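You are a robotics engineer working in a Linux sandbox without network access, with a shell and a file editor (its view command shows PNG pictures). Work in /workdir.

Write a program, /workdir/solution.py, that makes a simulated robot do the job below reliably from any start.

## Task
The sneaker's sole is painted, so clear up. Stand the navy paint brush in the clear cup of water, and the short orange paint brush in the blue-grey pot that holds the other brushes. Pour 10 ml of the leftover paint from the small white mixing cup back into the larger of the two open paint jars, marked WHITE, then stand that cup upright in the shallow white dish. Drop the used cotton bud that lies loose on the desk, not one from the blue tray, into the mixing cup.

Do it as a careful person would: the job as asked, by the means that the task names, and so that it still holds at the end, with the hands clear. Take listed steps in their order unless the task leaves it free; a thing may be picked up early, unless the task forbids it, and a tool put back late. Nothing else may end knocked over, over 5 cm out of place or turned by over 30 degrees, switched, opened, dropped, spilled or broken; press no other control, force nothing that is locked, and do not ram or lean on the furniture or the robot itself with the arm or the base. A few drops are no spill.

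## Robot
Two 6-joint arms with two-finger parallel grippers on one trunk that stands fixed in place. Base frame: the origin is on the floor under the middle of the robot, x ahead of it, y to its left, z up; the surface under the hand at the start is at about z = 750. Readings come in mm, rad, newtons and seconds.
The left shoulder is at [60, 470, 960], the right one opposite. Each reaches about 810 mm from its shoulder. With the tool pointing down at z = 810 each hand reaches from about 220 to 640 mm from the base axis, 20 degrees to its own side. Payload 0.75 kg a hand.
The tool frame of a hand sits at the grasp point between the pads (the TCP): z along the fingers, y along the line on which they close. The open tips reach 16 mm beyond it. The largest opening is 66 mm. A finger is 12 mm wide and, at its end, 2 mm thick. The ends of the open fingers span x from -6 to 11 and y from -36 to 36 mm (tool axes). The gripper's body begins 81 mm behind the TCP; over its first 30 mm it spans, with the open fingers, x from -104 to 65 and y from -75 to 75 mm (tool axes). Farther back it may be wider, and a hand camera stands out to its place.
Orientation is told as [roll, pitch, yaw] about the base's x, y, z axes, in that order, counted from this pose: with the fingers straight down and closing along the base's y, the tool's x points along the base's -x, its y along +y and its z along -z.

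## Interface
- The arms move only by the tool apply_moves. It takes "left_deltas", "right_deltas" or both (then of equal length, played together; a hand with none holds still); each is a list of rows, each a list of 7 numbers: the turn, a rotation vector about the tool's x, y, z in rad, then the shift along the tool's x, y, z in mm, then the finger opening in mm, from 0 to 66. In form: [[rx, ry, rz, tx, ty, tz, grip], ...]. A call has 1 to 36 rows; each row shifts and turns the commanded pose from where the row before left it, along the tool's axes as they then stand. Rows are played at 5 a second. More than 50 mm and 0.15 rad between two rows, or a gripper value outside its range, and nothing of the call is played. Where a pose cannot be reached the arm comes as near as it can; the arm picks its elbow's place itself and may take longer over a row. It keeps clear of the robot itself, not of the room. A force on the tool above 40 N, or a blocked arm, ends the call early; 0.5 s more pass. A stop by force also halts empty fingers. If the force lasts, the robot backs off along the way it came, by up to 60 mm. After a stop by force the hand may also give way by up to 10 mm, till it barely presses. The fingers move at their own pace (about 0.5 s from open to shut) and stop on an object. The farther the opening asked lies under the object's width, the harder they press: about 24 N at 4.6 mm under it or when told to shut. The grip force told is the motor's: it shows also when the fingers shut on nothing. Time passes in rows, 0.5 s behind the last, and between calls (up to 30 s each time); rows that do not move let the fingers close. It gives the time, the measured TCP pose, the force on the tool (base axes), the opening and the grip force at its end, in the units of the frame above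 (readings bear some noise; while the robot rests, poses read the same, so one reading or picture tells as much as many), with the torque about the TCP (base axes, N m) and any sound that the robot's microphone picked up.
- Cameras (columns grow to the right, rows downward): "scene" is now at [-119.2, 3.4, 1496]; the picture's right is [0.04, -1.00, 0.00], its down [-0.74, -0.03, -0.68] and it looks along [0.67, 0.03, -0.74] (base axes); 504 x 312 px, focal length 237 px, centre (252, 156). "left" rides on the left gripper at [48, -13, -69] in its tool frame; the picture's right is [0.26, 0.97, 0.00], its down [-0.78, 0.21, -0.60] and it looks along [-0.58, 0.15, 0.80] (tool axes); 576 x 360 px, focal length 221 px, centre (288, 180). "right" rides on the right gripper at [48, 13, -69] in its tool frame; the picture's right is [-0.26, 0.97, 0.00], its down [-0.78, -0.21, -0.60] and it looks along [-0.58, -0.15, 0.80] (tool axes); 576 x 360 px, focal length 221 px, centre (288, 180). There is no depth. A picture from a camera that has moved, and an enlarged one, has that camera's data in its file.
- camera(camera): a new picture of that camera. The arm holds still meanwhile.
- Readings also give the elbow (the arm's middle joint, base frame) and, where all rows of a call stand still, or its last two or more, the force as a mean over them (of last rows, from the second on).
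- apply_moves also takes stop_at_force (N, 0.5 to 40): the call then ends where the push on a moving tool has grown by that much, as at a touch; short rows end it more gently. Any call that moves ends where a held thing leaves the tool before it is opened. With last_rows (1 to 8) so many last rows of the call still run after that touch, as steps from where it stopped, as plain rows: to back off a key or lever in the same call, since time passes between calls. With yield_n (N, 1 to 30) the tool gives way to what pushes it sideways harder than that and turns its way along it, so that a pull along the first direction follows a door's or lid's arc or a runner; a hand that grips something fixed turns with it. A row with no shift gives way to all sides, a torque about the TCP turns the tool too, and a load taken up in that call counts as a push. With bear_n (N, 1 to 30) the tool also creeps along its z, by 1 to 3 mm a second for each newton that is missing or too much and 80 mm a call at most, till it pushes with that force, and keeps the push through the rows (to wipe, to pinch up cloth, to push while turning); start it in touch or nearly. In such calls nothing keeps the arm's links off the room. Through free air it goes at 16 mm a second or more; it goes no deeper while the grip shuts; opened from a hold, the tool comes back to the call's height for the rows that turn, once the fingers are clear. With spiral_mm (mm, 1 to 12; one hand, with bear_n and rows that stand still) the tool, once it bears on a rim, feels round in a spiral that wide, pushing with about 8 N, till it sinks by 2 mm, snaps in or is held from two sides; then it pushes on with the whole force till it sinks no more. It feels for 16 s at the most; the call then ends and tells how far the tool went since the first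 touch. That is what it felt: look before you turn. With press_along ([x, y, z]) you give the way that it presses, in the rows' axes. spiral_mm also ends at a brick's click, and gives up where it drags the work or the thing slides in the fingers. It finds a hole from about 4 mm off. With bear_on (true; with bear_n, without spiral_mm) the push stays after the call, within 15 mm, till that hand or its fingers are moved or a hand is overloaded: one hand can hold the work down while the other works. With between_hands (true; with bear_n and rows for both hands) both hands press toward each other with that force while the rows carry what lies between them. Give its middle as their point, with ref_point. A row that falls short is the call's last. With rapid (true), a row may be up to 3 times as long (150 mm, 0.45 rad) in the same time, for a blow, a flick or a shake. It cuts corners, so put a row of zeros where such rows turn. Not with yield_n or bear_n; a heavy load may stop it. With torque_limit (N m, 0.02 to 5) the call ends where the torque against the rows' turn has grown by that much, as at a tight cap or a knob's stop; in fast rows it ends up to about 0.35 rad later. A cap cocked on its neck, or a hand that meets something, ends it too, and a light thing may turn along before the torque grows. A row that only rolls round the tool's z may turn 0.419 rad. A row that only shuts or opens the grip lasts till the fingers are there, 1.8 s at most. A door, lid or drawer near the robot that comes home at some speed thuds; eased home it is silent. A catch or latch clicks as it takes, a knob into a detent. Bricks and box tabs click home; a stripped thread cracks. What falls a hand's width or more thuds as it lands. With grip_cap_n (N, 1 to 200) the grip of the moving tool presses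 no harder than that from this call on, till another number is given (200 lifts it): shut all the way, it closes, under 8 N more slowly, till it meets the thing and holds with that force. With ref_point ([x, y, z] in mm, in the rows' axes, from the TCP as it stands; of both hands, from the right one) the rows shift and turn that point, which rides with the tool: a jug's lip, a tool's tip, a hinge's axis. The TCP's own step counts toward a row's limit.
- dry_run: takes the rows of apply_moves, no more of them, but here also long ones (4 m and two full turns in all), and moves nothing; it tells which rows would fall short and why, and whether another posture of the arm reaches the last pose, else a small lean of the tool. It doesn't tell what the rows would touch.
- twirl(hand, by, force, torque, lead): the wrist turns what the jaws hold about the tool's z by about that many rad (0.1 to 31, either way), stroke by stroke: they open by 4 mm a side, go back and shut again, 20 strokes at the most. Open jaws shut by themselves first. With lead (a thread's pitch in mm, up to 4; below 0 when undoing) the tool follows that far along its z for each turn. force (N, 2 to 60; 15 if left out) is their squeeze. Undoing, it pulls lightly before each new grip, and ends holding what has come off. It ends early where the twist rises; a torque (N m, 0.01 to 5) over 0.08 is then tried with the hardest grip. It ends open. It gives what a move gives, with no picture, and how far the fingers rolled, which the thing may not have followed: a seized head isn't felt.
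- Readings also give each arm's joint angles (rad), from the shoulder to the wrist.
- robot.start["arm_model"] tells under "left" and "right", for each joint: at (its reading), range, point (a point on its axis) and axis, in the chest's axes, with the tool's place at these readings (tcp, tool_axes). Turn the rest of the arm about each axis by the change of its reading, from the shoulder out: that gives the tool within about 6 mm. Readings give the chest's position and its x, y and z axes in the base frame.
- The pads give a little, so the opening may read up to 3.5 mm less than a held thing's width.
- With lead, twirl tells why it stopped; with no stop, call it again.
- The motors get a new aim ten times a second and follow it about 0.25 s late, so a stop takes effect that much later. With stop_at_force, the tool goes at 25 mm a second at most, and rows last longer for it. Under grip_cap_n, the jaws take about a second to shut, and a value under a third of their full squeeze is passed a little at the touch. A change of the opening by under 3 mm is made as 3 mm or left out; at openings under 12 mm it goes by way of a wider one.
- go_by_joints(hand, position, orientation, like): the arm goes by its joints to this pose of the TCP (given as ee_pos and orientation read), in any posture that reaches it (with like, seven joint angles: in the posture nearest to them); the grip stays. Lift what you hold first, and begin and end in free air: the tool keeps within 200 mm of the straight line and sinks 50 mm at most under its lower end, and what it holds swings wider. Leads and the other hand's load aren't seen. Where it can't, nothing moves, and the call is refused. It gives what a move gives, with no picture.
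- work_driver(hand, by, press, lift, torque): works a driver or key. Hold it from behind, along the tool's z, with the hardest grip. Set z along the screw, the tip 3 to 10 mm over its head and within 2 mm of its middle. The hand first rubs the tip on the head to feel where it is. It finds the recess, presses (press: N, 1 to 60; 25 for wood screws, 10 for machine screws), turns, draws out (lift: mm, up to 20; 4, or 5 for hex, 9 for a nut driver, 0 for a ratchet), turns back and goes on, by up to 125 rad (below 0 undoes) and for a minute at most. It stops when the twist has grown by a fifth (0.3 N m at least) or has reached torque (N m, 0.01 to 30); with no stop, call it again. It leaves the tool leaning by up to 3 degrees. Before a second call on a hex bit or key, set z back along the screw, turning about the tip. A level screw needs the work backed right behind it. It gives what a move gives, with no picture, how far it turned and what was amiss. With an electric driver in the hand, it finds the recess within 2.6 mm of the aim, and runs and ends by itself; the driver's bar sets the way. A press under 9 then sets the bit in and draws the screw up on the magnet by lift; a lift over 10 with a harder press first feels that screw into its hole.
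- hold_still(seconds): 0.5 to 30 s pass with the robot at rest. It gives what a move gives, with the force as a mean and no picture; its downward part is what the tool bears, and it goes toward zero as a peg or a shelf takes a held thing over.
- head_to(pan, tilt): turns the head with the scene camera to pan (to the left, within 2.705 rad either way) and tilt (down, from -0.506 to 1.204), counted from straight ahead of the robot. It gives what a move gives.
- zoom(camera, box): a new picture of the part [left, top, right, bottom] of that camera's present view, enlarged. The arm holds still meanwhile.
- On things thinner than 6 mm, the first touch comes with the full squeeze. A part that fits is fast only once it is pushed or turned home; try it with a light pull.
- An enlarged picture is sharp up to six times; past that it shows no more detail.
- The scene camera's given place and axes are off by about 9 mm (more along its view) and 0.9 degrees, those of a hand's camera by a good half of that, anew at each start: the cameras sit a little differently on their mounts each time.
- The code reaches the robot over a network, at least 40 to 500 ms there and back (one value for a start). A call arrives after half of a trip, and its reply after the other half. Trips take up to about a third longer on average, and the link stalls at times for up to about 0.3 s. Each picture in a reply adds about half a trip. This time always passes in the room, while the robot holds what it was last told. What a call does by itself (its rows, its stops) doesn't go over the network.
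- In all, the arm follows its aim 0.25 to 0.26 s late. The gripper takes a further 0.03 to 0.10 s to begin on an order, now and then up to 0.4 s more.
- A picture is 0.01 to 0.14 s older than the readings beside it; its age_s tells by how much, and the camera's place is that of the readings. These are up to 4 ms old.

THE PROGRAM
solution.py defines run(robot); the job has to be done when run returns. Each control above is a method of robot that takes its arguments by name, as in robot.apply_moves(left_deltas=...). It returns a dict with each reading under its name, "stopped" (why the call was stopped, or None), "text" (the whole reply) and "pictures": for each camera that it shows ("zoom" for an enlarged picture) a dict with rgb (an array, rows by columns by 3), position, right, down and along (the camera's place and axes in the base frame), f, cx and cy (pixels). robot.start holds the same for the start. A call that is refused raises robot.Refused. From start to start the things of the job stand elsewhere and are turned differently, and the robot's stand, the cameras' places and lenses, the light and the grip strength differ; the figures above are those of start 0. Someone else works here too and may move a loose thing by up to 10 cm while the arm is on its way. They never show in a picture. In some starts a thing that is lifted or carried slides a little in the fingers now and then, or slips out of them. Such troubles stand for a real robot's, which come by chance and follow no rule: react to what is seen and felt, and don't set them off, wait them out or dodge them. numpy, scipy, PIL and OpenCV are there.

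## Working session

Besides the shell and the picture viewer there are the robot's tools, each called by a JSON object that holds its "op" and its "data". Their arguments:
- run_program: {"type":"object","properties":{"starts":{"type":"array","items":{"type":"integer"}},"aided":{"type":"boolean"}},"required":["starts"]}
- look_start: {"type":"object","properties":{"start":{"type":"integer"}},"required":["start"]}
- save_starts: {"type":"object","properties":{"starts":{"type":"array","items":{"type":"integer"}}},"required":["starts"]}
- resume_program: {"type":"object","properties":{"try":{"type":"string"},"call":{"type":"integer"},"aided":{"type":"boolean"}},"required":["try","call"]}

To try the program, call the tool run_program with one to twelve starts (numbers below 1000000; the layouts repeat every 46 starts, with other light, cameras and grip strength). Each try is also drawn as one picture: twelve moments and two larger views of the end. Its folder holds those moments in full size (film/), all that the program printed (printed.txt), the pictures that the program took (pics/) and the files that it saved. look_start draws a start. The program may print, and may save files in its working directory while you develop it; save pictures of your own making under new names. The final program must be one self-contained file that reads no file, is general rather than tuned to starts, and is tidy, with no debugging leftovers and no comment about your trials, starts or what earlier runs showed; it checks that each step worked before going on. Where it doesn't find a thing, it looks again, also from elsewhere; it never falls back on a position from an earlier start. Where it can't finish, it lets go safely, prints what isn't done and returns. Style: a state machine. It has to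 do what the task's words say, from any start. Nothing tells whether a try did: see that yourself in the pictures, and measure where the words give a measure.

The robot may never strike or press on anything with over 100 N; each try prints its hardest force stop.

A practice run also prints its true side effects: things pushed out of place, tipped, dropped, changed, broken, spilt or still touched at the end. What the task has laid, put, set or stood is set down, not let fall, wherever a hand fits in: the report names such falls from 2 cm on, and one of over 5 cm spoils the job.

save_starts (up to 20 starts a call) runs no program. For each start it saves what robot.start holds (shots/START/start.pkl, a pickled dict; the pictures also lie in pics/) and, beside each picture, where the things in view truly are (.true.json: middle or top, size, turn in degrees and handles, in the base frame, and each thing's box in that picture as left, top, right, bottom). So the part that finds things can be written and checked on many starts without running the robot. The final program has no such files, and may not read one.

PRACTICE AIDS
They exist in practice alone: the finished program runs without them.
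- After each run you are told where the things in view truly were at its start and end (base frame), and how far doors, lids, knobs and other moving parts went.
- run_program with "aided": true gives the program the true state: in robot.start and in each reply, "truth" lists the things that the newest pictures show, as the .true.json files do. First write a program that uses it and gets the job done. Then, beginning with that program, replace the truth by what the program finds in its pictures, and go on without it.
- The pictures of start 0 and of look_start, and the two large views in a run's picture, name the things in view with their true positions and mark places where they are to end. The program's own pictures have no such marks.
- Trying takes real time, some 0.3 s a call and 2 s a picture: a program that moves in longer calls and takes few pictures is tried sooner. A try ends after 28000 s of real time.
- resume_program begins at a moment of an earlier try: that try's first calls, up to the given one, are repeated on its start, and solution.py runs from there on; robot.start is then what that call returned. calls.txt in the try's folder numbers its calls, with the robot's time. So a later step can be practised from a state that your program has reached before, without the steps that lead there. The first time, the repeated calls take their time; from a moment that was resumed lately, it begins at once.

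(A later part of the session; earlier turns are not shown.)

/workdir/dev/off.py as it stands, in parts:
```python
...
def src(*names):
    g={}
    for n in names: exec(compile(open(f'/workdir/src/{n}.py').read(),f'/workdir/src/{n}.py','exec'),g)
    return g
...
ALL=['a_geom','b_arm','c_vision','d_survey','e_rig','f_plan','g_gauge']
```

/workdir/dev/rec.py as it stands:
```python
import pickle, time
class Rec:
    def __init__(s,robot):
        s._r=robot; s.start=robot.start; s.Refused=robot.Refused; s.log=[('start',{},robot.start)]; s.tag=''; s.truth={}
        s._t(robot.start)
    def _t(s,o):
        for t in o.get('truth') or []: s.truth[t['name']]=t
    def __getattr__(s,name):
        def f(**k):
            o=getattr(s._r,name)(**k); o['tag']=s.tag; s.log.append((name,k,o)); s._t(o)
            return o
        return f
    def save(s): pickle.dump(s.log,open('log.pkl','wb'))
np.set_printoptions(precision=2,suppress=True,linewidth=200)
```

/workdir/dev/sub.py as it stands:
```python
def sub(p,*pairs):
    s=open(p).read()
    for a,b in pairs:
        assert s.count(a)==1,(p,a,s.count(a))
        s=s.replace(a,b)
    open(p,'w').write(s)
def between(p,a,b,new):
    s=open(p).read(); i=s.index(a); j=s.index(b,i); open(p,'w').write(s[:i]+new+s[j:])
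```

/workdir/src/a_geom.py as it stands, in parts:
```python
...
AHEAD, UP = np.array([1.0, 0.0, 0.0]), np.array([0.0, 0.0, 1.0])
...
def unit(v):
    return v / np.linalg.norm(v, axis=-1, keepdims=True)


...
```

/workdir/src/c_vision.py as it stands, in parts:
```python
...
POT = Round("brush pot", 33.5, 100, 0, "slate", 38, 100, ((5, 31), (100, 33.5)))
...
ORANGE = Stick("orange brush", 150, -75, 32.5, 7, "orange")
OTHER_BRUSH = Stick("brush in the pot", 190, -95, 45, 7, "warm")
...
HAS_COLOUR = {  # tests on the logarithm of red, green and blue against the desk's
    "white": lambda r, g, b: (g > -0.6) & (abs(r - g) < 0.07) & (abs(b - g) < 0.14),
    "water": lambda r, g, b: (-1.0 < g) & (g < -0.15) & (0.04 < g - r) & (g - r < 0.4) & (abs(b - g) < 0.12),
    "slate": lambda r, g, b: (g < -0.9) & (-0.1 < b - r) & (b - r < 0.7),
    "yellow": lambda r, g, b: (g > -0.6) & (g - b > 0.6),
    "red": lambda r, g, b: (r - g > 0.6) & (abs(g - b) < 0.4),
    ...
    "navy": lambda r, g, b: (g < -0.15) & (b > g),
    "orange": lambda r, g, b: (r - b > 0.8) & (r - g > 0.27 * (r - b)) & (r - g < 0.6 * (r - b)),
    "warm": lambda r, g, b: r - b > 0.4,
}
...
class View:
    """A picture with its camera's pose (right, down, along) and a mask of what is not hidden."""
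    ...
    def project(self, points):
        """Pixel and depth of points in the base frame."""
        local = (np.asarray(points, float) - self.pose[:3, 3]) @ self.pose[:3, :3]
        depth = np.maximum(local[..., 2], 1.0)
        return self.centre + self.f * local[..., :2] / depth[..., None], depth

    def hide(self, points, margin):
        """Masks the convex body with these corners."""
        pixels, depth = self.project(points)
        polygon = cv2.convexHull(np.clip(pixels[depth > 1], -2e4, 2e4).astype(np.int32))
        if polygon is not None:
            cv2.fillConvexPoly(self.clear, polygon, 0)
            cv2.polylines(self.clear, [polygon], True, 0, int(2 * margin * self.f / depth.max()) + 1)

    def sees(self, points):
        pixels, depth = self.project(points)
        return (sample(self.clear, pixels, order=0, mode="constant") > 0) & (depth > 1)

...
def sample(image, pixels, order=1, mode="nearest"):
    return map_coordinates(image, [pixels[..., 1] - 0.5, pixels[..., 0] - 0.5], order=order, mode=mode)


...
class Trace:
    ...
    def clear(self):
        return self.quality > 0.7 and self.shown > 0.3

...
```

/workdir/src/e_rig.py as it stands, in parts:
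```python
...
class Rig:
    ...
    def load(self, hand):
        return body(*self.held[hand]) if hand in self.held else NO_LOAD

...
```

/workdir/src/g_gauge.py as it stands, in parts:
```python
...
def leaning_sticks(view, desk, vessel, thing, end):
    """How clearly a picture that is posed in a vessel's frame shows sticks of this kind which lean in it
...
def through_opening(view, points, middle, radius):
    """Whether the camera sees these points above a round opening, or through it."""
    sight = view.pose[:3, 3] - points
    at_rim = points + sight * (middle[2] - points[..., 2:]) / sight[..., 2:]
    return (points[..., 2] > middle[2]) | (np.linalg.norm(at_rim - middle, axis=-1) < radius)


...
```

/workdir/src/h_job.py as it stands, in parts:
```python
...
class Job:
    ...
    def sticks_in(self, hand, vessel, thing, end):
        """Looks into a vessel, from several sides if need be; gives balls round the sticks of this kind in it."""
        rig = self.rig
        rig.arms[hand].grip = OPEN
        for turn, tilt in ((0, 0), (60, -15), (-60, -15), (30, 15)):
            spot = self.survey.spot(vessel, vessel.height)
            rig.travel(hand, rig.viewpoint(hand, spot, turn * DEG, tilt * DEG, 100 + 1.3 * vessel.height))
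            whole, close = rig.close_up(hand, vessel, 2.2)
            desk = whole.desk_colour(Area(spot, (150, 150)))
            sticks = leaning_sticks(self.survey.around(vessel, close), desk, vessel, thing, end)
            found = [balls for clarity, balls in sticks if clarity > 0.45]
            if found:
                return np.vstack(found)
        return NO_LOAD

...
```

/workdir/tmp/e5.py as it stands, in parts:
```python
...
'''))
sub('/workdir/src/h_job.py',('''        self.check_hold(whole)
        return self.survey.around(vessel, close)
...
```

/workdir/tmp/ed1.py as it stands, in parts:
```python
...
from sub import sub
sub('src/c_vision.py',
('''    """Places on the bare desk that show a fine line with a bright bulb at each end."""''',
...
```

View /workdir/tmp/a.png

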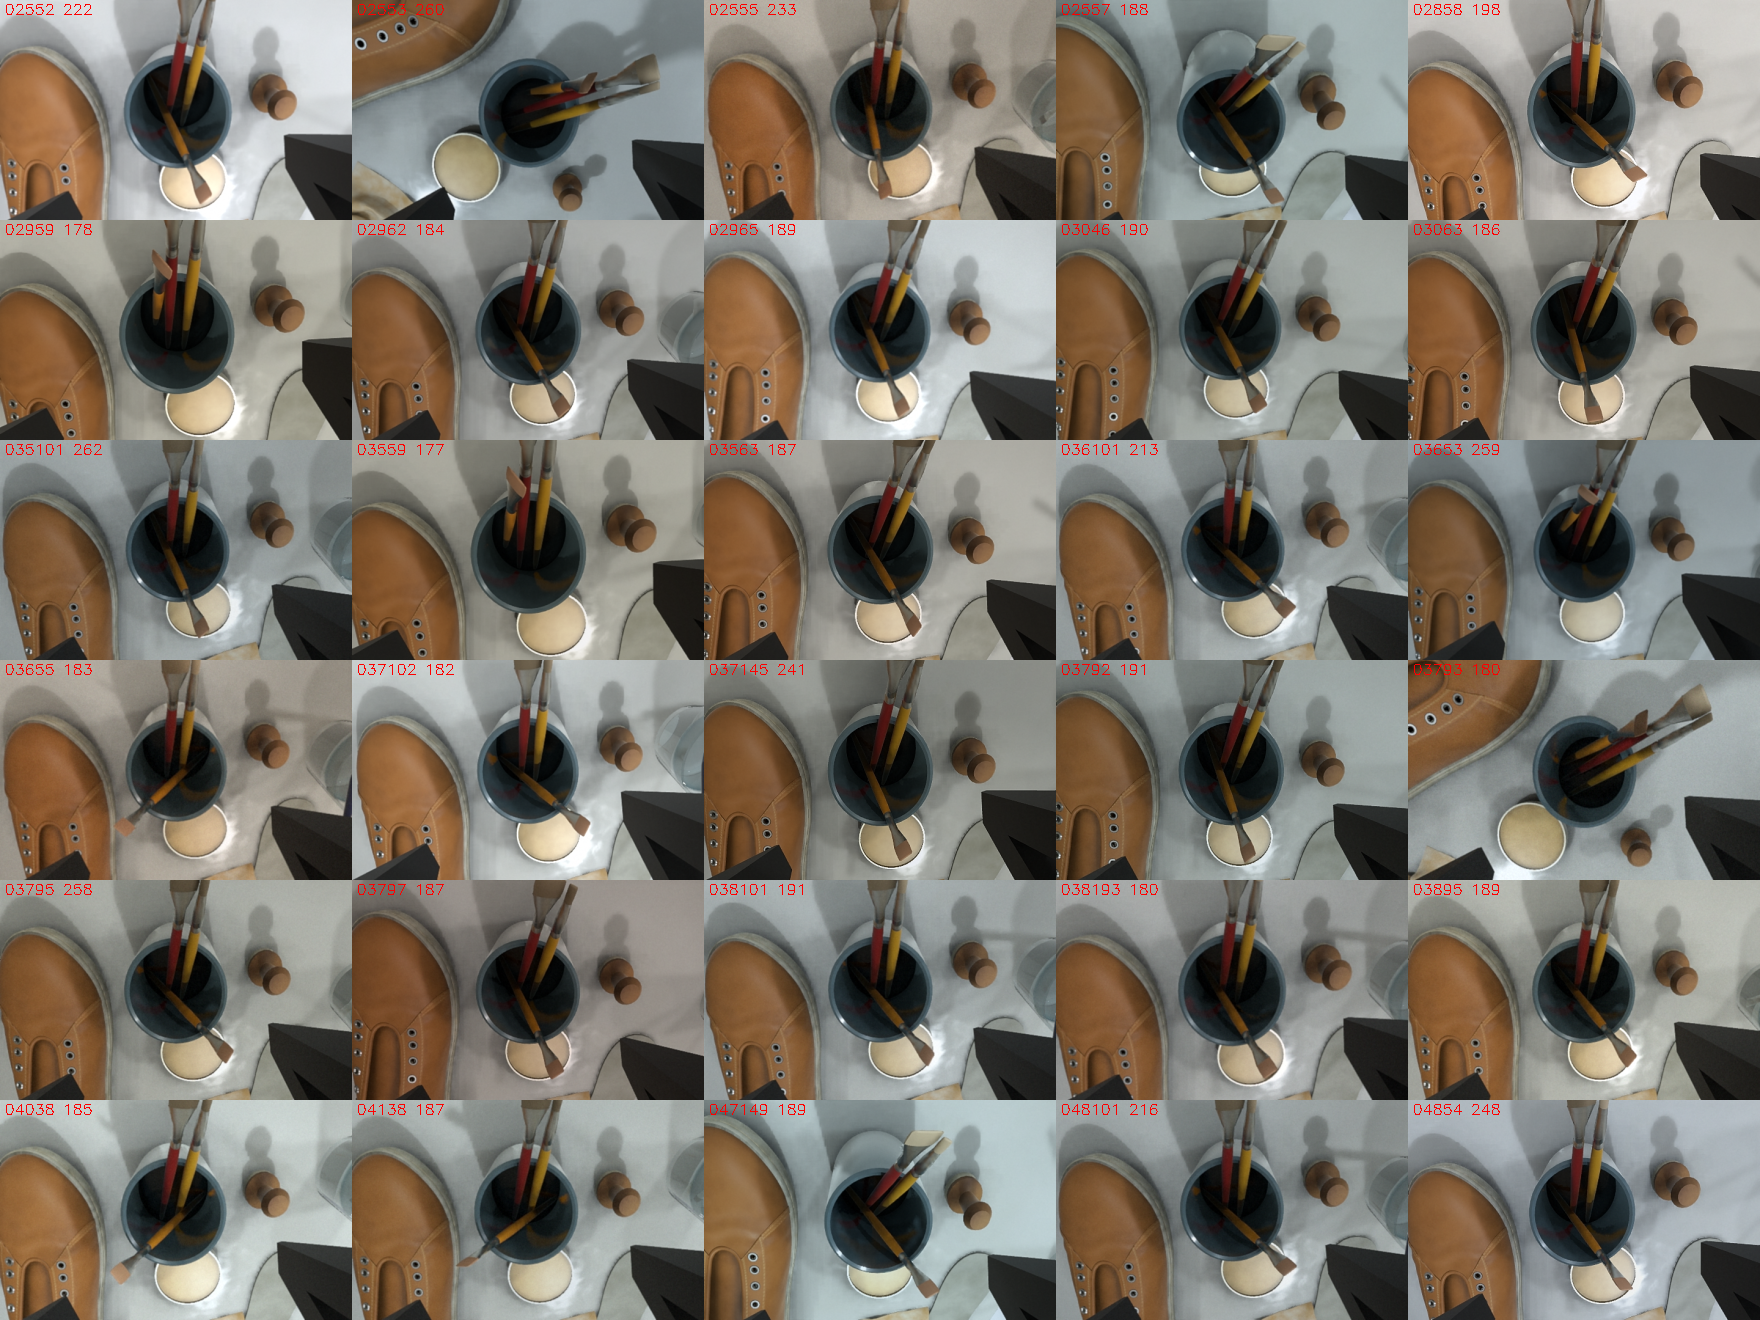

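```bash
cd /workdir && cat > tmp/pot1.py <<'E'
from off import *
G=src(*ALL); globals().update({k:v for k,v in G.items() if not k.startswith('__')})
def mk(p):
    v=View(dict(rgb=p['rgb'],f=p['f'],cx=p['centre'][0],cy=p['centre'][1],right=[1,0,0],down=[0,1,0],along=[0,0,1],position=[0,0,0])); v.pose=p['pose']; v.clear=p['clear']; return v
S=pickle.load(open('tmp/potset.pkl','rb'))
POS=[p for p in S if p['tag'].startswith('verify')]
NEG=[p for p in S if not p['tag'].startswith('verify')]
for d in sorted(glob.glob('runs/050_*/pot.pkl')):
    for p in pickle.load(open(d,'rb')): p['run']=d[5:-8]; p['i']=p['view']; NEG.append(p)
def stats(p):
    v=mk(p); c,b=leaning_sticks(v,p['desk'],POT,ORANGE,-1)[0]
    a,e=b[0,:3],b[-1,:3]; w=unit(e-a)
    s=np.linspace(0,107,40); P=a+s[:,None]*w; P=P[(P[:,2]>55)]; P=P[through_opening(v,P,100*UP,31.5)&v.sees(P)]
    px=v.project(P)[0]; r,g,bl=[sample(cv2.GaussianBlur(v.log[...,k],(0,0),1),px)-p['desk'][k] for k in range(3)]
    ok=r-bl>0.8
    h=((r-g)/(r-bl))[ok]
    F=a+np.linspace(112,128,8)[:,None]*w; px=v.project(F)[0]; r2,g2,b2=[sample(v.log[...,k],px)-p['desk'][k] for k in range(3)]
    return c,np.percentile(h,[10,50,90]) if len(h) else None,np.median(r[ok]) if ok.any() else 0,np.median(r2-b2),e.round()
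if __name__=='__main__':
  for n,X in(('POS',POS),('NEG',NEG)):
    for p in X:
        s=stats(p)
        if n=='POS' or s[0]>.3: print(n,p['run'],p['i'],'%.2f'%s[0],s[1],'r %.2f fer %.2f'%s[2:4],s[4])
E
./py tmp/pot1.py
```

```text
POS 025_start52 222 0.65 [0.3  0.31 0.33] r -0.59 fer 0.20 [ 45.  23. 137.]
POS 025_start53 256 0.30 [0.28 0.39 0.45] r -1.02 fer 1.30 [-50.   5. 142.]
POS 025_start53 260 0.54 [0.3  0.31 0.39] r -0.60 fer 0.04 [-48. -10. 140.]
POS 025_start54 216 0.73 [0.29 0.3  0.36] r -0.54 fer 0.24 [ 47.  20. 136.]
POS 025_start55 233 0.73 [0.28 0.3  0.31] r -0.36 fer 0.13 [ 50.   8. 137.]
POS 025_start56 187 0.72 [0.28 0.29 0.32] r -0.63 fer 0.10 [ 30.  40. 138.]
POS 025_start57 188 0.76 [0.29 0.29 0.32] r -0.55 fer 0.11 [ 31.  39. 137.]
POS 027_start58 264 0.71 [0.29 0.31 0.33] r -0.68 fer 0.20 [ 23.  44. 138.]
POS 028_start58 198 0.71 [0.29 0.3  0.35] r -0.67 fer 0.10 [ 31.  39. 137.]
POS 029_start58 197 0.72 [0.29 0.3  0.33] r -0.66 fer 0.10 [ 34.  36. 138.]
POS 029_start59 178 0.39 [0.31 0.33 0.75] r -0.34 fer 1.13 [-48.   0. 142.]
POS 029_start59 182 0.48 [0.29 0.29 0.31] r -0.51 fer 0.36 [-49.  -7. 140.]
POS 029_start62 184 0.72 [0.28 0.29 0.31] r -0.64 fer 0.16 [ 38.  33. 138.]
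POS 029_start64 208 0.72 [0.29 0.31 0.37] r -0.72 fer 0.22 [ 36.  35. 136.]
POS 029_start65 189 0.68 [0.29 0.29 0.32] r -0.46 fer 0.13 [ 39.  31. 138.]
POS 029_start68 182 0.72 [0.28 0.29 0.32] r -0.57 fer 0.09 [ 33.  38. 137.]
POS 030_start46 190 0.75 [0.29 0.3  0.32] r -0.64 fer 0.17 [ 42.  28. 137.]
POS 030_start59 204 0.71 [0.28 0.3  0.34] r -0.53 fer 0.10 [ 36.  35. 138.]
POS 030_start63 186 0.76 [0.29 0.3  0.32] r -0.62 fer 0.16 [ 48.  15. 136.]
POS 030_start69 185 0.72 [0.28 0.3  0.32] r -0.43 fer 0.11 [ 42.  28. 137.]
POS 035_start101 262 0.73 [0.28 0.29 0.32] r -0.56 fer 0.09 [ 43.  24. 138.]
POS 035_start52 232 0.75 [0.3  0.31 0.33] r -0.52 fer 0.21 [ 48.  13. 137.]
POS 035_start59 177 0.41 [0.3  0.32 0.34] r -0.41 fer 0.03 [-48.  -8. 141.]
POS 035_start59 181 0.48 [0.29 0.3  0.36] r -0.44 fer -0.01 [-48. -14. 138.]
POS 035_start63 187 0.75 [0.29 0.3  0.36] r -0.70 fer 0.17 [ 40.  31. 136.]
POS 035_start77 245 0.70 [0.29 0.31 0.35] r -0.58 fer 0.08 [ 33.  38. 137.]
POS 036_start101 213 0.72 [0.29 0.3  0.34] r -0.65 fer 0.16 [ 29.  41. 137.]
POS 036_start147 232 0.71 [0.28 0.29 0.31] r -0.26 fer 0.02 [ 28. -41. 138.]
POS 036_start53 259 0.26 [0.34 0.35 0.6 ] r -0.84 fer -0.21 [ -1. -48. 141.]
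POS 036_start53 263 0.60 [0.3  0.31 0.36] r -0.63 fer -0.02 [-48. -12. 140.]
POS 036_start55 183 0.70 [0.27 0.29 0.31] r -0.44 fer -0.01 [ 35. -36. 137.]
POS 037_start100 208 0.72 [0.28 0.29 0.33] r -0.64 fer 0.14 [ 33.  38. 137.]
POS 037_start102 182 0.71 [0.29 0.3  0.33] r -0.63 fer 0.09 [ 23.  44. 138.]
POS 037_start103 182 0.76 [0.29 0.31 0.37] r -0.69 fer 0.18 [ 31.  39. 137.]
POS 037_start145 241 0.72 [0.28 0.29 0.32] r -0.48 fer 0.14 [ 40.  30. 137.]
POS 037_start193 235 0.74 [0.29 0.3  0.33] r -0.52 fer 0.20 [ 43.  27. 136.]
POS 037_start92 191 0.65 [0.28 0.3  0.34] r -0.68 fer 0.19 [ 47.  20. 136.]
POS 037_start93 176 0.35 [0.3  0.32 0.33] r -0.24 fer -0.05 [-48.  -8. 141.]
POS 037_start93 180 0.47 [0.28 0.3  0.44] r -0.53 fer -0.12 [-46. -19. 138.]
POS 037_start94 198 0.66 [0.29 0.3  0.33] r -0.65 fer 0.20 [ 42.  28. 137.]
POS 037_start95 258 0.71 [0.28 0.3  0.32] r -0.69 fer 0.12 [ 26.  42. 140.]
POS 037_start96 182 0.70 [0.28 0.29 0.31] r -0.33 fer 0.00 [ 44. -25. 136.]
POS 037_start97 187 0.67 [0.28 0.3  0.35] r -0.65 fer 0.19 [ 42.  28. 137.]
POS 037_start98 197 0.73 [0.29 0.29 0.35] r -0.53 fer 0.19 [ 45.  25. 135.]
POS 038_start101 191 0.72 [0.29 0.3  0.33] r -0.50 fer 0.08 [ 30.  40. 138.]
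POS 038_start147 204 0.71 [0.28 0.28 0.32] r -0.28 fer 0.04 [ 35. -36. 137.]
POS 038_start193 180 0.75 [0.29 0.31 0.34] r -0.53 fer 0.22 [ 43.  26. 137.]
POS 038_start94 188 0.69 [0.29 0.31 0.32] r -0.60 fer 0.09 [ 39.  29. 140.]
POS 038_start95 189 0.72 [0.28 0.3  0.31] r -0.57 fer 0.20 [ 33.  38. 137.]
POS 038_start97 193 0.71 [0.29 0.3  0.33] r -0.60 fer 0.11 [ 34.  36. 138.]
POS 040_start38 185 0.65 [0.28 0.29 0.32] r -0.39 fer 0.16 [ 34. -36. 138.]
POS 040_start39 219 0.72 [0.28 0.31 0.34] r -0.57 fer 0.17 [ 26.  43. 138.]
POS 041_start38 187 0.71 [0.27 0.29 0.31] r -0.41 fer 0.04 [ 31. -39. 137.]
POS 041_start39 228 0.72 [0.28 0.3  0.34] r -0.58 fer 0.09 [ 28.  41. 138.]
POS 047_start149 189 0.73 [0.29 0.32 0.34] r -0.70 fer 0.14 [ 22.  45. 137.]
POS 048_start100 223 0.71 [0.28 0.3  0.34] r -0.62 fer 0.20 [ 27.  42. 137.]
POS 048_start101 216 0.71 [0.28 0.29 0.33] r -0.77 fer 0.05 [ 26.  43. 138.]
POS 048_start149 201 0.78 [0.3  0.31 0.36] r -0.66 fer 0.14 [ 31.  39. 137.]
POS 048_start54 248 0.69 [0.3  0.31 0.33] r -0.50 fer 0.07 [ 36.  35. 138.]
POS 048_start59 189 0.71 [0.28 0.3  0.34] r -0.52 fer 0.09 [ 35.  36. 137.]
POS 048_start68 180 0.69 [0.3  0.3  0.33] r -0.57 fer 0.09 [ 33.  38. 137.]
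NEG 025_start52 104 0.32 [0.28 0.3  0.33] r -0.86 fer 0.40 [-51.   1. 135.]
NEG 025_start55 104 0.41 [0.28 0.29 0.31] r -0.64 fer 0.74 [-50.   1. 142.]
NEG 025_start56 104 0.48 [0.27 0.31 0.4 ] r -0.91 fer -0.15 [-51.  -2. 135.]
NEG 026_start56 104 0.48 [0.29 0.31 0.43] r -0.95 fer -0.15 [-51.  -2. 135.]
NEG 027_start58 104 0.42 [0.28 0.29 0.3 ] r -0.53 fer 0.83 [-50.   1. 142.]
NEG 028_start58 104 0.41 [0.28 0.32 0.4 ] r -0.79 fer -0.22 [-51.  -2. 135.]
NEG 029_start58 104 0.43 [0.28 0.29 0.3 ] r -0.55 fer 0.87 [-50.   1. 142.]
NEG 029_start62 104 0.45 [0.26 0.35 0.38] r -0.89 fer -0.08 [-51.  -2. 135.]
NEG 035_start59 104 0.39 [0.27 0.28 0.29] r -0.79 fer 0.56 [-50.   1. 142.]
NEG 036_start147 104 0.34 [0.29 0.3  0.32] r -0.66 fer 0.55 [-50.   1. 142.]
NEG 037_start100 104 0.32 [0.28 0.3  0.31] r -0.74 fer 1.17 [-50.   2. 142.]
NEG 037_start145 104 0.38 [0.28 0.29 0.34] r -0.91 fer 0.43 [-51.   1. 135.]
NEG 037_start193 104 0.37 [0.27 0.28 0.3 ] r -0.77 fer 0.73 [-50.   1. 142.]
NEG 037_start92 104 0.33 [0.28 0.3  0.37] r -0.81 fer 0.36 [-51.   1. 135.]
NEG 037_start96 104 0.31 [0.26 0.29 0.34] r -0.80 fer -0.22 [-51.  -2. 135.]
NEG 037_start97 104 0.33 [0.26 0.28 0.31] r -0.91 fer 0.82 [-51.   1. 135.]
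NEG 037_start98 104 0.31 [0.31 0.32 0.34] r -0.83 fer 0.55 [-50.   1. 142.]
NEG 038_start193 104 0.41 [0.28 0.29 0.29] r -0.67 fer 0.77 [-50.   1. 142.]
NEG 038_start97 104 0.33 [0.26 0.29 0.33] r -0.82 fer 0.68 [-51.   1. 135.]
NEG 040_start38 104 0.47 [0.28 0.32 0.34] r -0.75 fer 0.40 [-50.   1. 142.]
NEG 040_start39 104 0.41 [0.28 0.28 0.29] r -0.77 fer 0.95 [-51.   1. 135.]
NEG 041_start38 104 0.44 [0.29 0.33 0.34] r -0.75 fer 0.42 [-50.   1. 142.]
NEG 041_start39 104 0.34 [0.28 0.28 0.3 ] r -0.83 fer 0.93 [-51.   1. 135.]
NEG 042_start39 352 0.72 [0.28 0.3  0.34] r -0.73 fer 0.10 [ 30.  40. 138.]
NEG 048_start100 104 0.36 [0.28 0.3  0.32] r -0.83 fer 1.10 [-50.   2. 142.]
NEG 050_start106 (0, 0) 0.30 [0.26 0.29 0.3 ] r -0.79 fer 1.15 [-50.   1. 142.]
NEG 050_start106 (60, -15) 0.46 [0.27 0.29 0.3 ] r -0.73 fer 0.78 [-49.  -1. 143.]
NEG 050_start106 (30, 15) 0.71 [0.3  0.32 0.35] r -1.42 fer 0.99 [-50.  -0. 137.]
NEG 050_start106 (-30, 15) 0.40 [0.29 0.3  0.31] r -1.32 fer -0.23 [ -7.  51. 135.]
NEG 050_start140 (30, 15) 0.63 [0.31 0.32 0.37] r -1.22 fer 1.12 [-50.  -0. 137.]
NEG 050_start140 (-30, 15) 0.38 [0.27 0.28 0.29] r -1.21 fer -0.24 [-13.  46. 142.]
NEG 050_start149 (60, -15) 0.45 [0.26 0.3  0.36] r -1.57 fer 0.51 [-50.  -4. 138.]
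NEG 050_start149 (-60, -15) 0.51 [0.31 0.32 0.34] r -1.63 fer -0.30 [-20.  43. 142.]
NEG 050_start149 (30, 15) 0.67 [0.3  0.32 0.34] r -1.47 fer 1.04 [-50.  -0. 137.]
NEG 050_start278 (30, 15) 0.72 [0.28 0.3  0.33] r -1.22 fer 1.24 [-50.   2. 137.]
NEG 050_start278 (-30, 15) 0.38 [0.29 0.3  0.31] r -1.36 fer -0.21 [-14.  46. 141.]
NEG 050_start54 (30, 15) 0.56 [0.28 0.3  0.33] r -1.11 fer 1.22 [-50.   2. 137.]
NEG 050_start54 (-30, 15) 0.36 [0.26 0.28 0.29] r -1.20 fer -0.29 [-15.  45. 142.]
NEG 050_start59 (0, 0) 0.33 [0.28 0.3  0.36] r -0.85 fer 0.86 [-50.   2. 142.]
NEG 050_start59 (30, 15) 0.69 [0.31 0.31 0.34] r -1.26 fer 1.16 [-51.   1. 136.]
NEG 050_start59 (-30, 15) 0.46 [0.28 0.31 0.33] r -1.43 fer -0.27 [-13.  46. 142.]
NEG 050_start68 (30, 15) 0.54 [0.27 0.37 0.53] r -1.29 fer 1.26 [-48.  -2. 141.]
NEG 050_start68 (-30, 15) 0.36 [0.44 0.45 0.52] r -1.23 fer 0.39 [-51.  -4. 134.]
NEG 050_start83 (0, 0) 0.43 [0.28 0.32 0.33] r -0.73 fer 0.54 [-50.   1. 142.]
NEG 050_start83 (30, 15) 0.50 [0.26 0.31 0.34] r -1.21 fer 1.28 [-50.   2. 137.]
NEG 050_start83 (-30, 15) 0.40 [0.27 0.28 0.29] r -1.37 fer -0.26 [-21.  44. 141.]
```

```bash
cd /workdir && cat > tmp/pot2.py <<'E'
exec(open('tmp/pot1.py').read().split("if __name__")[0])
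def st2(p):
    v=mk(p); c,b=leaning_sticks(v,p['desk'],POT,ORANGE,-1)[0]
    a,e=b[0,:3],b[-1,:3]; w=unit(e-a)
    s=np.linspace(0,107,40); P=a+s[:,None]*w; P=P[(P[:,2]>55)]; P=P[through_opening(v,P,100*UP,31.5)&v.sees(P)]
    px=v.project(P)[0]; d=np.exp(p['desk'])-10
    r,g,bl=[sample(cv2.GaussianBlur(np.float32(v.rgb[...,k]),(0,0),1),px)/d[k] for k in range(3)]
    ok=(r>2*bl)&(r>.15)
    if ok.sum()<2: return c,None
    return c,np.percentile(((r-g)/(r-bl))[ok],[10,50,90]),np.percentile((g/r)[ok],[10,50,90]),np.median(r[ok]).round(2)
for n,X in(('POS',POS),('NEG',NEG)):
    for p in X:
        s=st2(p)
        if (n=='POS' and (s[0]<.66 or hash(p['run'])%5==0)) or (n=='NEG' and s[0]>.4): print(n,p['run'],p['i'],'%.2f'%s[0],*s[1:])
E
./py tmp/pot2.py
```

```text
POS 025_start52 222 0.65 [0.45 0.45 0.47] [0.63 0.64 0.64] 0.53
POS 025_start53 256 0.30 [0.4  0.47 0.52] [0.61 0.65 0.67] 0.36
POS 025_start53 260 0.54 [0.45 0.45 0.48] [0.64 0.64 0.67] 0.5
POS 025_start57 188 0.76 [0.44 0.44 0.46] [0.62 0.63 0.64] 0.55
POS 027_start58 264 0.71 [0.45 0.46 0.48] [0.61 0.62 0.63] 0.5
POS 029_start59 178 0.39 [0.45 0.47 0.81] [0.4  0.63 0.64] 0.7
POS 029_start59 182 0.48 [0.44 0.45 0.45] [0.62 0.62 0.64] 0.56
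POS 035_start101 262 0.73 [0.43 0.44 0.46] [0.62 0.63 0.64] 0.54
POS 035_start52 232 0.75 [0.45 0.45 0.48] [0.63 0.64 0.65] 0.58
POS 035_start59 177 0.41 [0.45 0.45 0.46] [0.63 0.64 0.65] 0.67
POS 035_start59 181 0.48 [0.44 0.45 0.49] [0.63 0.63 0.65] 0.6
POS 036_start101 213 0.72 [0.44 0.45 0.47] [0.61 0.62 0.63] 0.49
POS 036_start147 232 0.71 [0.44 0.44 0.46] [0.6  0.62 0.63] 0.75
POS 036_start53 259 0.26 [0.46 0.47 0.54] [0.57 0.66 0.68] 0.4
POS 036_start53 263 0.60 [0.44 0.45 0.47] [0.64 0.64 0.65] 0.5
POS 037_start92 191 0.65 [0.43 0.45 0.47] [0.62 0.63 0.64] 0.48
POS 037_start93 176 0.35 [0.45 0.46 0.47] [0.64 0.65 0.65] 0.77
POS 037_start93 180 0.47 [0.43 0.44 0.49] [0.63 0.64 0.66] 0.57
POS 038_start101 191 0.72 [0.44 0.45 0.47] [0.6  0.62 0.63] 0.58
POS 038_start97 193 0.71 [0.45 0.45 0.47] [0.61 0.62 0.63] 0.52
POS 040_start38 185 0.65 [0.44 0.45 0.46] [0.62 0.63 0.64] 0.66
POS 048_start68 180 0.69 [0.45 0.45 0.46] [0.62 0.63 0.64] 0.54
NEG 025_start55 104 0.41 [0.37 0.4  0.41] [0.69 0.72 0.74] 0.51
NEG 025_start56 104 0.48 [0.36 0.4  0.49] [0.63 0.71 0.75] 0.37
NEG 026_start56 104 0.48 [0.38 0.4  0.5 ] [0.62 0.7  0.73] 0.36
NEG 027_start58 104 0.42 [0.39 0.4  0.41] [0.71 0.71 0.72] 0.58
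NEG 028_start58 104 0.41 [0.37 0.43 0.47] [0.65 0.71 0.75] 0.43
NEG 029_start58 104 0.43 [0.39 0.4  0.41] [0.71 0.71 0.72] 0.57
NEG 029_start62 104 0.45 [0.36 0.44 0.48] [0.62 0.68 0.73] 0.39
NEG 038_start193 104 0.41 [0.38 0.4  0.41] [0.69 0.71 0.72] 0.49
NEG 040_start38 104 0.47 [0.38 0.42 0.45] [0.67 0.71 0.73] 0.45
NEG 040_start39 104 0.41 [0.38 0.39 0.4 ] [0.68 0.7  0.72] 0.43
NEG 041_start38 104 0.44 [0.39 0.43 0.45] [0.67 0.7  0.73] 0.45
NEG 042_start39 352 0.72 [0.44 0.45 0.47] [0.59 0.6  0.62] 0.45
NEG 050_start106 (60, -15) 0.46 [0.38 0.4  0.42] [0.67 0.69 0.7 ] 0.45
NEG 050_start106 (30, 15) 0.71 [0.4  0.42 0.44] [0.65 0.66 0.68] 0.2
NEG 050_start106 (-30, 15) 0.40 [0.37 0.38 0.4 ] [0.7  0.72 0.74] 0.22
NEG 050_start140 (30, 15) 0.63 [0.42 0.43 0.46] [0.65 0.65 0.66] 0.26
NEG 050_start149 (60, -15) 0.45 [0.34 0.37 0.47] [0.64 0.71 0.75] 0.17
NEG 050_start149 (-60, -15) 0.51 [0.38 0.39 0.4 ] [0.7  0.72 0.75] 0.18
NEG 050_start149 (30, 15) 0.67 [0.38 0.4  0.43] [0.67 0.71 0.74] 0.2
NEG 050_start278 (30, 15) 0.72 [0.4  0.4  0.42] [0.67 0.67 0.68] 0.26
NEG 050_start54 (30, 15) 0.56 [0.39 0.4  0.42] [0.69 0.7  0.72] 0.27
NEG 050_start59 (30, 15) 0.69 [0.39 0.41 0.44] [0.64 0.66 0.69] 0.24
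NEG 050_start59 (-30, 15) 0.46 [0.36 0.39 0.41] [0.65 0.68 0.71] 0.19
NEG 050_start68 (30, 15) 0.54 [0.4  0.48 0.63] [0.53 0.61 0.67] 0.24
NEG 050_start83 (0, 0) 0.43 [0.37 0.42 0.43] [0.68 0.7  0.75] 0.46
NEG 050_start83 (30, 15) 0.50 [0.38 0.4  0.42] [0.67 0.68 0.69] 0.25
```

```bash
cd /workdir && cat > tmp/pot3.py <<'E'
exec(open('tmp/pot1.py').read().split("if __name__")[0])
def st3(p):
    v=mk(p); v.clear=v.clear.copy(); O=leaning_sticks(v,p['desk'],POT,OTHER_BRUSH,-1); c0=leaning_sticks(v,p['desk'],POT,ORANGE,-1)[0][0]
    for c,b in O[:2]: v.hide(b[:,:3],3.5)
    c,b=leaning_sticks(v,p['desk'],POT,ORANGE,-1)[0]
    return ' '.join('%.2f%s'%(c,b[-1,:2].round().astype(int)) for c,b in O)+' | %.2f -> %.2f %s'%(c0,c,b[-1,:2].round()),c0,c
for n,X in(('POS',POS),('NEG',NEG)):
    for p in X:
        s,c0,c=st3(p)
        if (n=='POS' and (c<.64)) or (n=='NEG' and (c>.25 or c0>.48)): print(n,p['run'],p['i'],s)
E
./py tmp/pot3.py
```

```text
POS 025_start52 222 0.81[-72   7] 0.80[-72  -7] 0.58[-61  -2] | 0.65 -> 0.59 [47. 20.]
POS 025_start53 256 0.80[-71  10] 0.66[-72  -6] 0.64[-61   1] | 0.30 -> 0.34 [-46.  10.]
POS 025_start53 260 0.84[-72   7] 0.76[-72  -2] 0.56[-61   1] | 0.54 -> 0.54 [-48. -10.]
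POS 029_start59 178 0.80[-71   1] 0.70[-65   5] 0.62[-72  -6] | 0.39 -> 0.30 [-50.   1.]
POS 029_start59 182 0.84[-72   7] 0.66[-72  -3] 0.61[-64   4] | 0.48 -> 0.48 [-49.  -7.]
POS 035_start59 177 0.81[-72   3] 0.65[-72  -6] 0.56[-63   7] | 0.41 -> 0.43 [-47.   3.]
POS 035_start59 181 0.84[-72   3] 0.67[-72  -3] 0.55[-63   7] | 0.48 -> 0.48 [-48. -14.]
POS 036_start53 259 0.80[-72   7] 0.64[-61  -2] 0.54[-72  -2] | 0.26 -> 0.26 [ -1. -48.]
POS 036_start53 263 0.84[-72   7] 0.71[-72  -3] 0.51[-61  -2] | 0.60 -> 0.60 [-48. -12.]
POS 037_start92 191 0.80[-72   3] 0.79[-72  -7] 0.65[-61  -2] | 0.65 -> 0.64 [44. 25.]
POS 037_start93 176 0.79[-71   7] 0.63[-72   1] 0.49[-63   7] | 0.35 -> 0.35 [-48.  -8.]
POS 037_start93 180 0.84[-71   0] 0.76[-71  -4] 0.50[-65 -12] | 0.47 -> 0.47 [-46. -19.]
POS 037_start94 198 0.78[-72   3] 0.73[-72  -3] 0.51[51 48] | 0.66 -> 0.63 [42. 28.]
NEG 025_start55 104 0.78[-71 -10] 0.78[-71   0] 0.39[-61  -1] | 0.41 -> 0.28 [-50.  -0.]
NEG 025_start56 104 0.78[-71 -10] 0.78[-71   0] 0.31[16 62] | 0.48 -> 0.19 [-51.  -0.]
NEG 029_start62 104 0.80[-72   7] 0.79[-71 -10] 0.58[-61  -2] | 0.45 -> 0.38 [-50.  -1.]
NEG 037_start193 104 0.80[-72   7] 0.80[-71 -10] 0.59[-61  -2] | 0.37 -> 0.26 [-50.   2.]
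NEG 037_start96 104 0.79[-71   0] 0.74[-72  -7] 0.45[-61  -1] | 0.31 -> 0.25 [-50.  -0.]
NEG 038_start193 104 0.80[-72   7] 0.80[-71 -10] 0.60[-61  -2] | 0.41 -> 0.34 [-50.   2.]
NEG 038_start94 104 0.74[-71   1] 0.73[-72  -3] 0.30[-64   4] | 0.28 -> 0.28 [-50.   1.]
NEG 042_start39 352 0.77[-72  -9] 0.73[-72   7] 0.54[34 60] | 0.72 -> 0.74 [35. 37.]
NEG 050_start106 (30, 15) 0.79[-70   2] 0.72[-72  -9] 0.36[-53 -35] | 0.71 -> 0.12 [ 17. -48.]
NEG 050_start106 (-30, 15) 0.56[-72   9] 0.51[-70 -14] 0.43[-58  21] | 0.40 -> 0.42 [-7. 51.]
NEG 050_start140 (30, 15) 0.79[-70   5] 0.78[-72  -9] 0.52[-62 -24] | 0.63 -> 0.14 [ 36. -36.]
NEG 050_start140 (-30, 15) 0.63[-71  -1] 0.61[-71  12] 0.42[-58  24] | 0.38 -> 0.38 [-13.  46.]
NEG 050_start149 (60, -15) 0.87[-71   7] 0.87[-72  -7] 0.79[-53 -35] | 0.45 -> 0.45 [-48.  -7.]
NEG 050_start149 (-60, -15) 0.60[-72   7] 0.57[-68  -7] 0.51[-58  31] | 0.51 -> 0.51 [-20.  43.]
NEG 050_start149 (30, 15) 0.82[-70   5] 0.80[-72  -9] 0.57[-62 -24] | 0.67 -> 0.09 [ 28. -43.]
NEG 050_start278 (30, 15) 0.79[-68   3] 0.74[-72  -9] 0.43[-56 -34] | 0.72 -> 0.30 [-50.  -0.]
NEG 050_start278 (-30, 15) 0.55[-71  12] 0.55[-71  -1] 0.46[-57  24] | 0.38 -> 0.38 [-14.  46.]
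NEG 050_start54 (60, -15) 0.85[-72  -7] 0.84[-72   3] 0.55[-63   1] | 0.12 -> 0.28 [50. 10.]
NEG 050_start54 (30, 15) 0.76[-67   1] 0.74[-72  -9] 0.43[-64 -19] | 0.56 -> 0.13 [51. -1.]
NEG 050_start54 (-30, 15) 0.61[-72   7] 0.59[-70  -8] 0.51[-57  29] | 0.36 -> 0.36 [-15.  45.]
NEG 050_start59 (30, 15) 0.78[-71   4] 0.78[-72  -9] 0.52[-60 -25] | 0.69 -> 0.15 [50. -9.]
NEG 050_start59 (-30, 15) 0.68[-72   9] 0.67[-71  -1] 0.35[-22  62] | 0.46 -> 0.46 [-13.  46.]
NEG 050_start68 (30, 15) 0.70[-67   1] 0.48[-68  24] 0.32[-62  14] | 0.54 -> 0.12 [50. 10.]
NEG 050_start68 (-30, 15) 0.57[-72  11] 0.54[-66   2] 0.53[-53  35] | 0.36 -> 0.29 [-22.  42.]
NEG 050_start83 (30, 15) 0.73[-67   1] 0.44[-70  17] 0.40[-64  15] | 0.50 -> 0.12 [50. -8.]
NEG 050_start83 (-30, 15) 0.56[-53  35] 0.55[-67  -1] 0.52[-72  11] | 0.40 -> 0.40 [-21.  44.]
```

```bash
cd /workdir && cat > tmp/pot4.py <<'E'
exec(open('tmp/pot1.py').read().split("if __name__")[0])
NEG=[p for p in NEG if p['run']!='042_start39']
def sc(p): return leaning_sticks(mk(p),p['desk'],POT,ORANGE,-1)[0][0]
for name,f in [('.33',lambda r,g,b:(r-b>.8)&(r-g>.33)&(r-g<.6*(r-b))),('.35',lambda r,g,b:(r-b>.8)&(r-g>.35)&(r-g<.6*(r-b))),('.37',lambda r,g,b:(r-b>.8)&(r-g>.37)&(r-g<.6*(r-b))),
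   ('.35g',lambda r,g,b:(g-b>.5)&(r-g>.35)&(r-g<.55)),('.35&.27',lambda r,g,b:(r-b>.8)&(r-g>.35)&(r-g>.27*(r-b))&(r-g<.5*(r-b)))]:
    HAS_COLOUR['orange']=f
    P=sorted((sc(p),p['run'][:3]+p['run'][9:],p['i']) for p in POS); N=sorted(((sc(p),p['run'][:3]+p['run'][9:],str(p['i'])) for p in NEG),reverse=True)
    print(name,'POS',' '.join('%.2f:%s/%s'%x for x in P[:12]),'med %.2f'%P[30][0]); print('    NEG',' '.join('%.2f:%s/%s'%x for x in N[:12]))
E
./py tmp/pot4.py
```

```text
.33 POS 0.25:03653/259 0.35:03793/176 0.35:02553/256 0.39:02959/178 0.41:03559/177 0.47:03793/180 0.48:03559/181 0.48:02959/182 0.50:02553/260 0.60:03653/263 0.65:02552/222 0.66:04038/185 med 0.71
    NEG 0.61:050140/(30, 15) 0.55:05059/(30, 15) 0.49:05068/(30, 15) 0.36:05068/(-30, 15) 0.35:02962/104 0.34:05083/(30, 15) 0.30:050278/(30, 15) 0.30:04138/104 0.29:04038/104 0.29:050106/(30, 15) 0.28:050149/(60, -15) 0.24:02656/104
.35 POS 0.24:02553/256 0.24:03653/259 0.35:03793/176 0.39:02959/178 0.41:03559/177 0.42:03793/180 0.44:02553/260 0.48:03559/181 0.48:02959/182 0.52:03653/263 0.65:02552/222 0.66:04038/185 med 0.71
    NEG 0.49:05068/(30, 15) 0.44:050140/(30, 15) 0.40:05059/(30, 15) 0.36:05068/(-30, 15) 0.27:02962/104 0.27:04038/104 0.23:04138/104 0.23:050149/(60, -15) 0.21:05083/(30, 15) 0.19:02656/104 0.17:02958/104 0.17:02758/104
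.37 POS 0.24:02553/256 0.24:03653/259 0.35:03793/176 0.37:03559/177 0.39:02553/260 0.39:02959/178 0.42:03793/180 0.47:03559/181 0.48:02959/182 0.50:03653/263 0.63:03794/198 0.65:02552/222 med 0.71
    NEG 0.41:05068/(30, 15) 0.33:05068/(-30, 15) 0.22:04138/104 0.19:02656/104 0.18:050140/(30, 15) 0.18:04038/104 0.16:02962/104 0.15:050149/(60, -15) 0.13:02958/104 0.13:05083/(0, 0) 0.13:02858/104 0.12:02758/104
.35g POS 0.18:02553/256 0.21:03653/259 0.35:03793/176 0.39:02959/178 0.41:03559/177 0.42:03793/180 0.44:02553/260 0.48:03559/181 0.48:02959/182 0.52:03653/263 0.65:03797/187 0.65:02552/222 med 0.71
    NEG 0.42:050140/(30, 15) 0.33:05059/(30, 15) 0.23:050149/(60, -15) 0.21:05083/(30, 15) 0.19:04138/104 0.19:04038/104 0.19:05068/(-30, 15) 0.18:02962/104 0.17:05068/(30, 15) 0.15:03559/104 0.15:050149/(30, 15) 0.14:050106/(30, 15)
.35&.27 POS 0.23:02553/256 0.23:03653/259 0.35:03793/176 0.39:02959/178 0.41:03559/177 0.42:03793/180 0.44:02553/260 0.48:03559/181 0.48:02959/182 0.52:03653/263 0.65:04038/185 0.65:02552/222 med 0.71
    NEG 0.44:050140/(30, 15) 0.40:05059/(30, 15) 0.34:05068/(30, 15) 0.27:02962/104 0.27:04038/104 0.23:04138/104 0.22:05068/(-30, 15) 0.21:05083/(30, 15) 0.19:02656/104 0.17:02758/104 0.15:050149/(60, -15) 0.15:03559/104
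```

```bash
cd /workdir && cat > tmp/pot4.py <<'E'
exec(open('tmp/pot1.py').read().split("if __name__")[0])
NEG=[p for p in NEG if p['run']!='042_start39']
def sc(p): return leaning_sticks(mk(p),p['desk'],POT,ORANGE,-1)[0][0]
for name,f in [('.36g',lambda r,g,b:(g-b>.5)&(r-g>.36)&(r-g<.55)),('.37g',lambda r,g,b:(g-b>.5)&(r-g>.37)&(r-g<.55)),('.36g6',lambda r,g,b:(g-b>.6)&(r-g>.36)&(r-g<.6)),('.35g7',lambda r,g,b:(g-b>.7)&(r-g>.35)&(r-g<.6)),('.35r',lambda r,g,b:(g-b>.5)&(r-g>.35)&(r-g<.55)&(r>-1.1))]:
    HAS_COLOUR['orange']=f
    P=sorted((sc(p),p['run'][:3]+p['run'][9:],p['i']) for p in POS); N=sorted(((sc(p),p['run'][:3]+p['run'][9:],str(p['i'])) for p in NEG),reverse=True)
    print(name,'POS',' '.join('%.2f:%s/%s'%x for x in P[:12]),'med %.2f'%P[30][0]); print('    NEG',' '.join('%.2f:%s/%s'%x for x in N[:8]))
E
./py tmp/pot4.py; for r in 046_start143 046_start191 046_start239 049_start285 049_start278; do ls runs/$r/pics | wc -l; done; cat tmp/idx.py tmp/m.py
```

```text
.36g POS 0.18:02553/256 0.21:03653/259 0.35:03793/176 0.39:03559/177 0.39:02959/178 0.42:03793/180 0.43:02553/260 0.47:03559/181 0.48:02959/182 0.50:03653/263 0.65:03797/187 0.65:02552/222 med 0.71
    NEG 0.28:050140/(30, 15) 0.21:05059/(30, 15) 0.19:04038/104 0.19:05068/(-30, 15) 0.17:050149/(60, -15) 0.14:04138/104 0.11:05068/(30, 15) 0.11:02962/104
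.37g POS 0.18:02553/256 0.21:03653/259 0.35:03793/176 0.37:03559/177 0.39:02553/260 0.39:02959/178 0.42:03793/180 0.47:03559/181 0.48:02959/182 0.50:03653/263 0.63:03794/198 0.65:03797/187 med 0.71
    NEG 0.18:050140/(30, 15) 0.15:05068/(-30, 15) 0.15:050149/(60, -15) 0.14:04138/104 0.14:04038/104 0.10:05068/(30, 15) 0.09:03559/104 0.09:038193/104
.36g6 POS 0.18:02553/256 0.21:03653/259 0.35:03793/176 0.39:03559/177 0.39:02959/178 0.42:03793/180 0.43:02553/260 0.47:03559/181 0.48:02959/182 0.50:03653/263 0.65:03797/187 0.65:02552/222 med 0.71
    NEG 0.26:050140/(30, 15) 0.17:050149/(60, -15) 0.16:05059/(30, 15) 0.13:05068/(-30, 15) 0.10:03559/104 0.10:04138/104 0.10:050106/(30, 15) 0.09:04038/104
.35g7 POS 0.18:03653/259 0.18:02553/256 0.35:03793/176 0.36:02959/178 0.41:03559/177 0.42:03793/180 0.44:02553/260 0.47:03559/181 0.48:02959/182 0.50:03653/263 0.64:03794/198 0.64:02552/222 med 0.71
    NEG 0.42:050140/(30, 15) 0.23:050149/(60, -15) 0.17:05059/(30, 15) 0.10:04038/104 0.10:04138/104 0.09:05068/(-30, 15) 0.09:050106/(30, 15) 0.09:05083/(30, 15)
.35r POS 0.17:03653/259 0.18:02553/256 0.35:03793/176 0.39:02959/178 0.41:03559/177 0.42:03793/180 0.44:02553/260 0.47:03559/181 0.48:02959/182 0.52:03653/263 0.65:03797/187 0.65:02552/222 med 0.71
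    NEG 0.15:03559/104 0.14:04138/104 0.12:050149/(60, -15) 0.10:04038/104 0.10:038193/104 0.09:05083/(30, 15) 0.09:05068/(30, 15) 0.08:050106/(60, -15)
278
272
244
262
300
import sys,glob,json,numpy as np
r=sys.argv[1]
P=[(f,json.load(open(f[:-3]+'json'))) for f in sorted(glob.glob(f'runs/{r}/pics/*.png'),key=lambda f:int(f.split('/')[-1].split('_')[0]))]
o=[];n=0
for f,j in P:
    k=f.split('/')[-1][:-4]
    if j['position'][2]>1300:
        if not n: o.append('H'+k.split('_')[0])
        n+=1
    else:
        if n: o[-1]+='x%d'%n; n=0
        o.append(k.split('_')[0]+k.split('_')[1][0]+('(%d,%d,%d)'%tuple(j['position']) if 'zoom' not in k else ''))
print(' '.join(o))
# montage of numbered pictures of a run
import sys,glob,numpy as np,cv2
from PIL import Image
T=[]
for a in sys.argv[1:]:
    if '_start' in a: r=a; continue
    f=glob.glob(f'runs/{r}/pics/{int(a):03d}_*.png')[0]; im=cv2.resize(np.array(Image.open(f).convert('RGB')),(480,300),interpolation=cv2.INTER_AREA); cv2.putText(im,r[-2:]+':'+a,(4,16),0,.55,(255,0,0),2); T.append(im)
while len(T)%3: T.append(T[0]*0)
Image.fromarray(np.vstack([np.hstack(T[i:i+3]) for i in range(0,len(T),3)])).save('tmp/a.png')
```

```bash
cd /workdir && cat > tmp/e.py <<'E'
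from sub import sub
sub('src/c_vision.py',('''    "orange": lambda r, g, b: (r - b > 0.8) & (r - g > 0.27 * (r - b)) & (r - g < 0.6 * (r - b)),
''','''    "orange": lambda r, g, b: (r > -1.1) & (0.35 < r - g) & (r - g < 0.55) & (g - b > 0.5),   # in shade, yellow is too
'''))
sub('src/h_job.py',('''            found = [balls for clarity, balls in sticks if clarity > 0.45]
''','''            found = [balls for clarity, balls in sticks if clarity > (0.33 if thing is ORANGE else 0.45)]
'''))
E
./py tmp/e.py && sed -i 's/# in shade, yellow is too/# shaded yellow is alike/' src/c_vision.py && grep -n '"orange": lambda' src/c_vision.py | awk '{print length($0)}' && ./mk dev/rec.py dev/j1.py
```

```text
121
```

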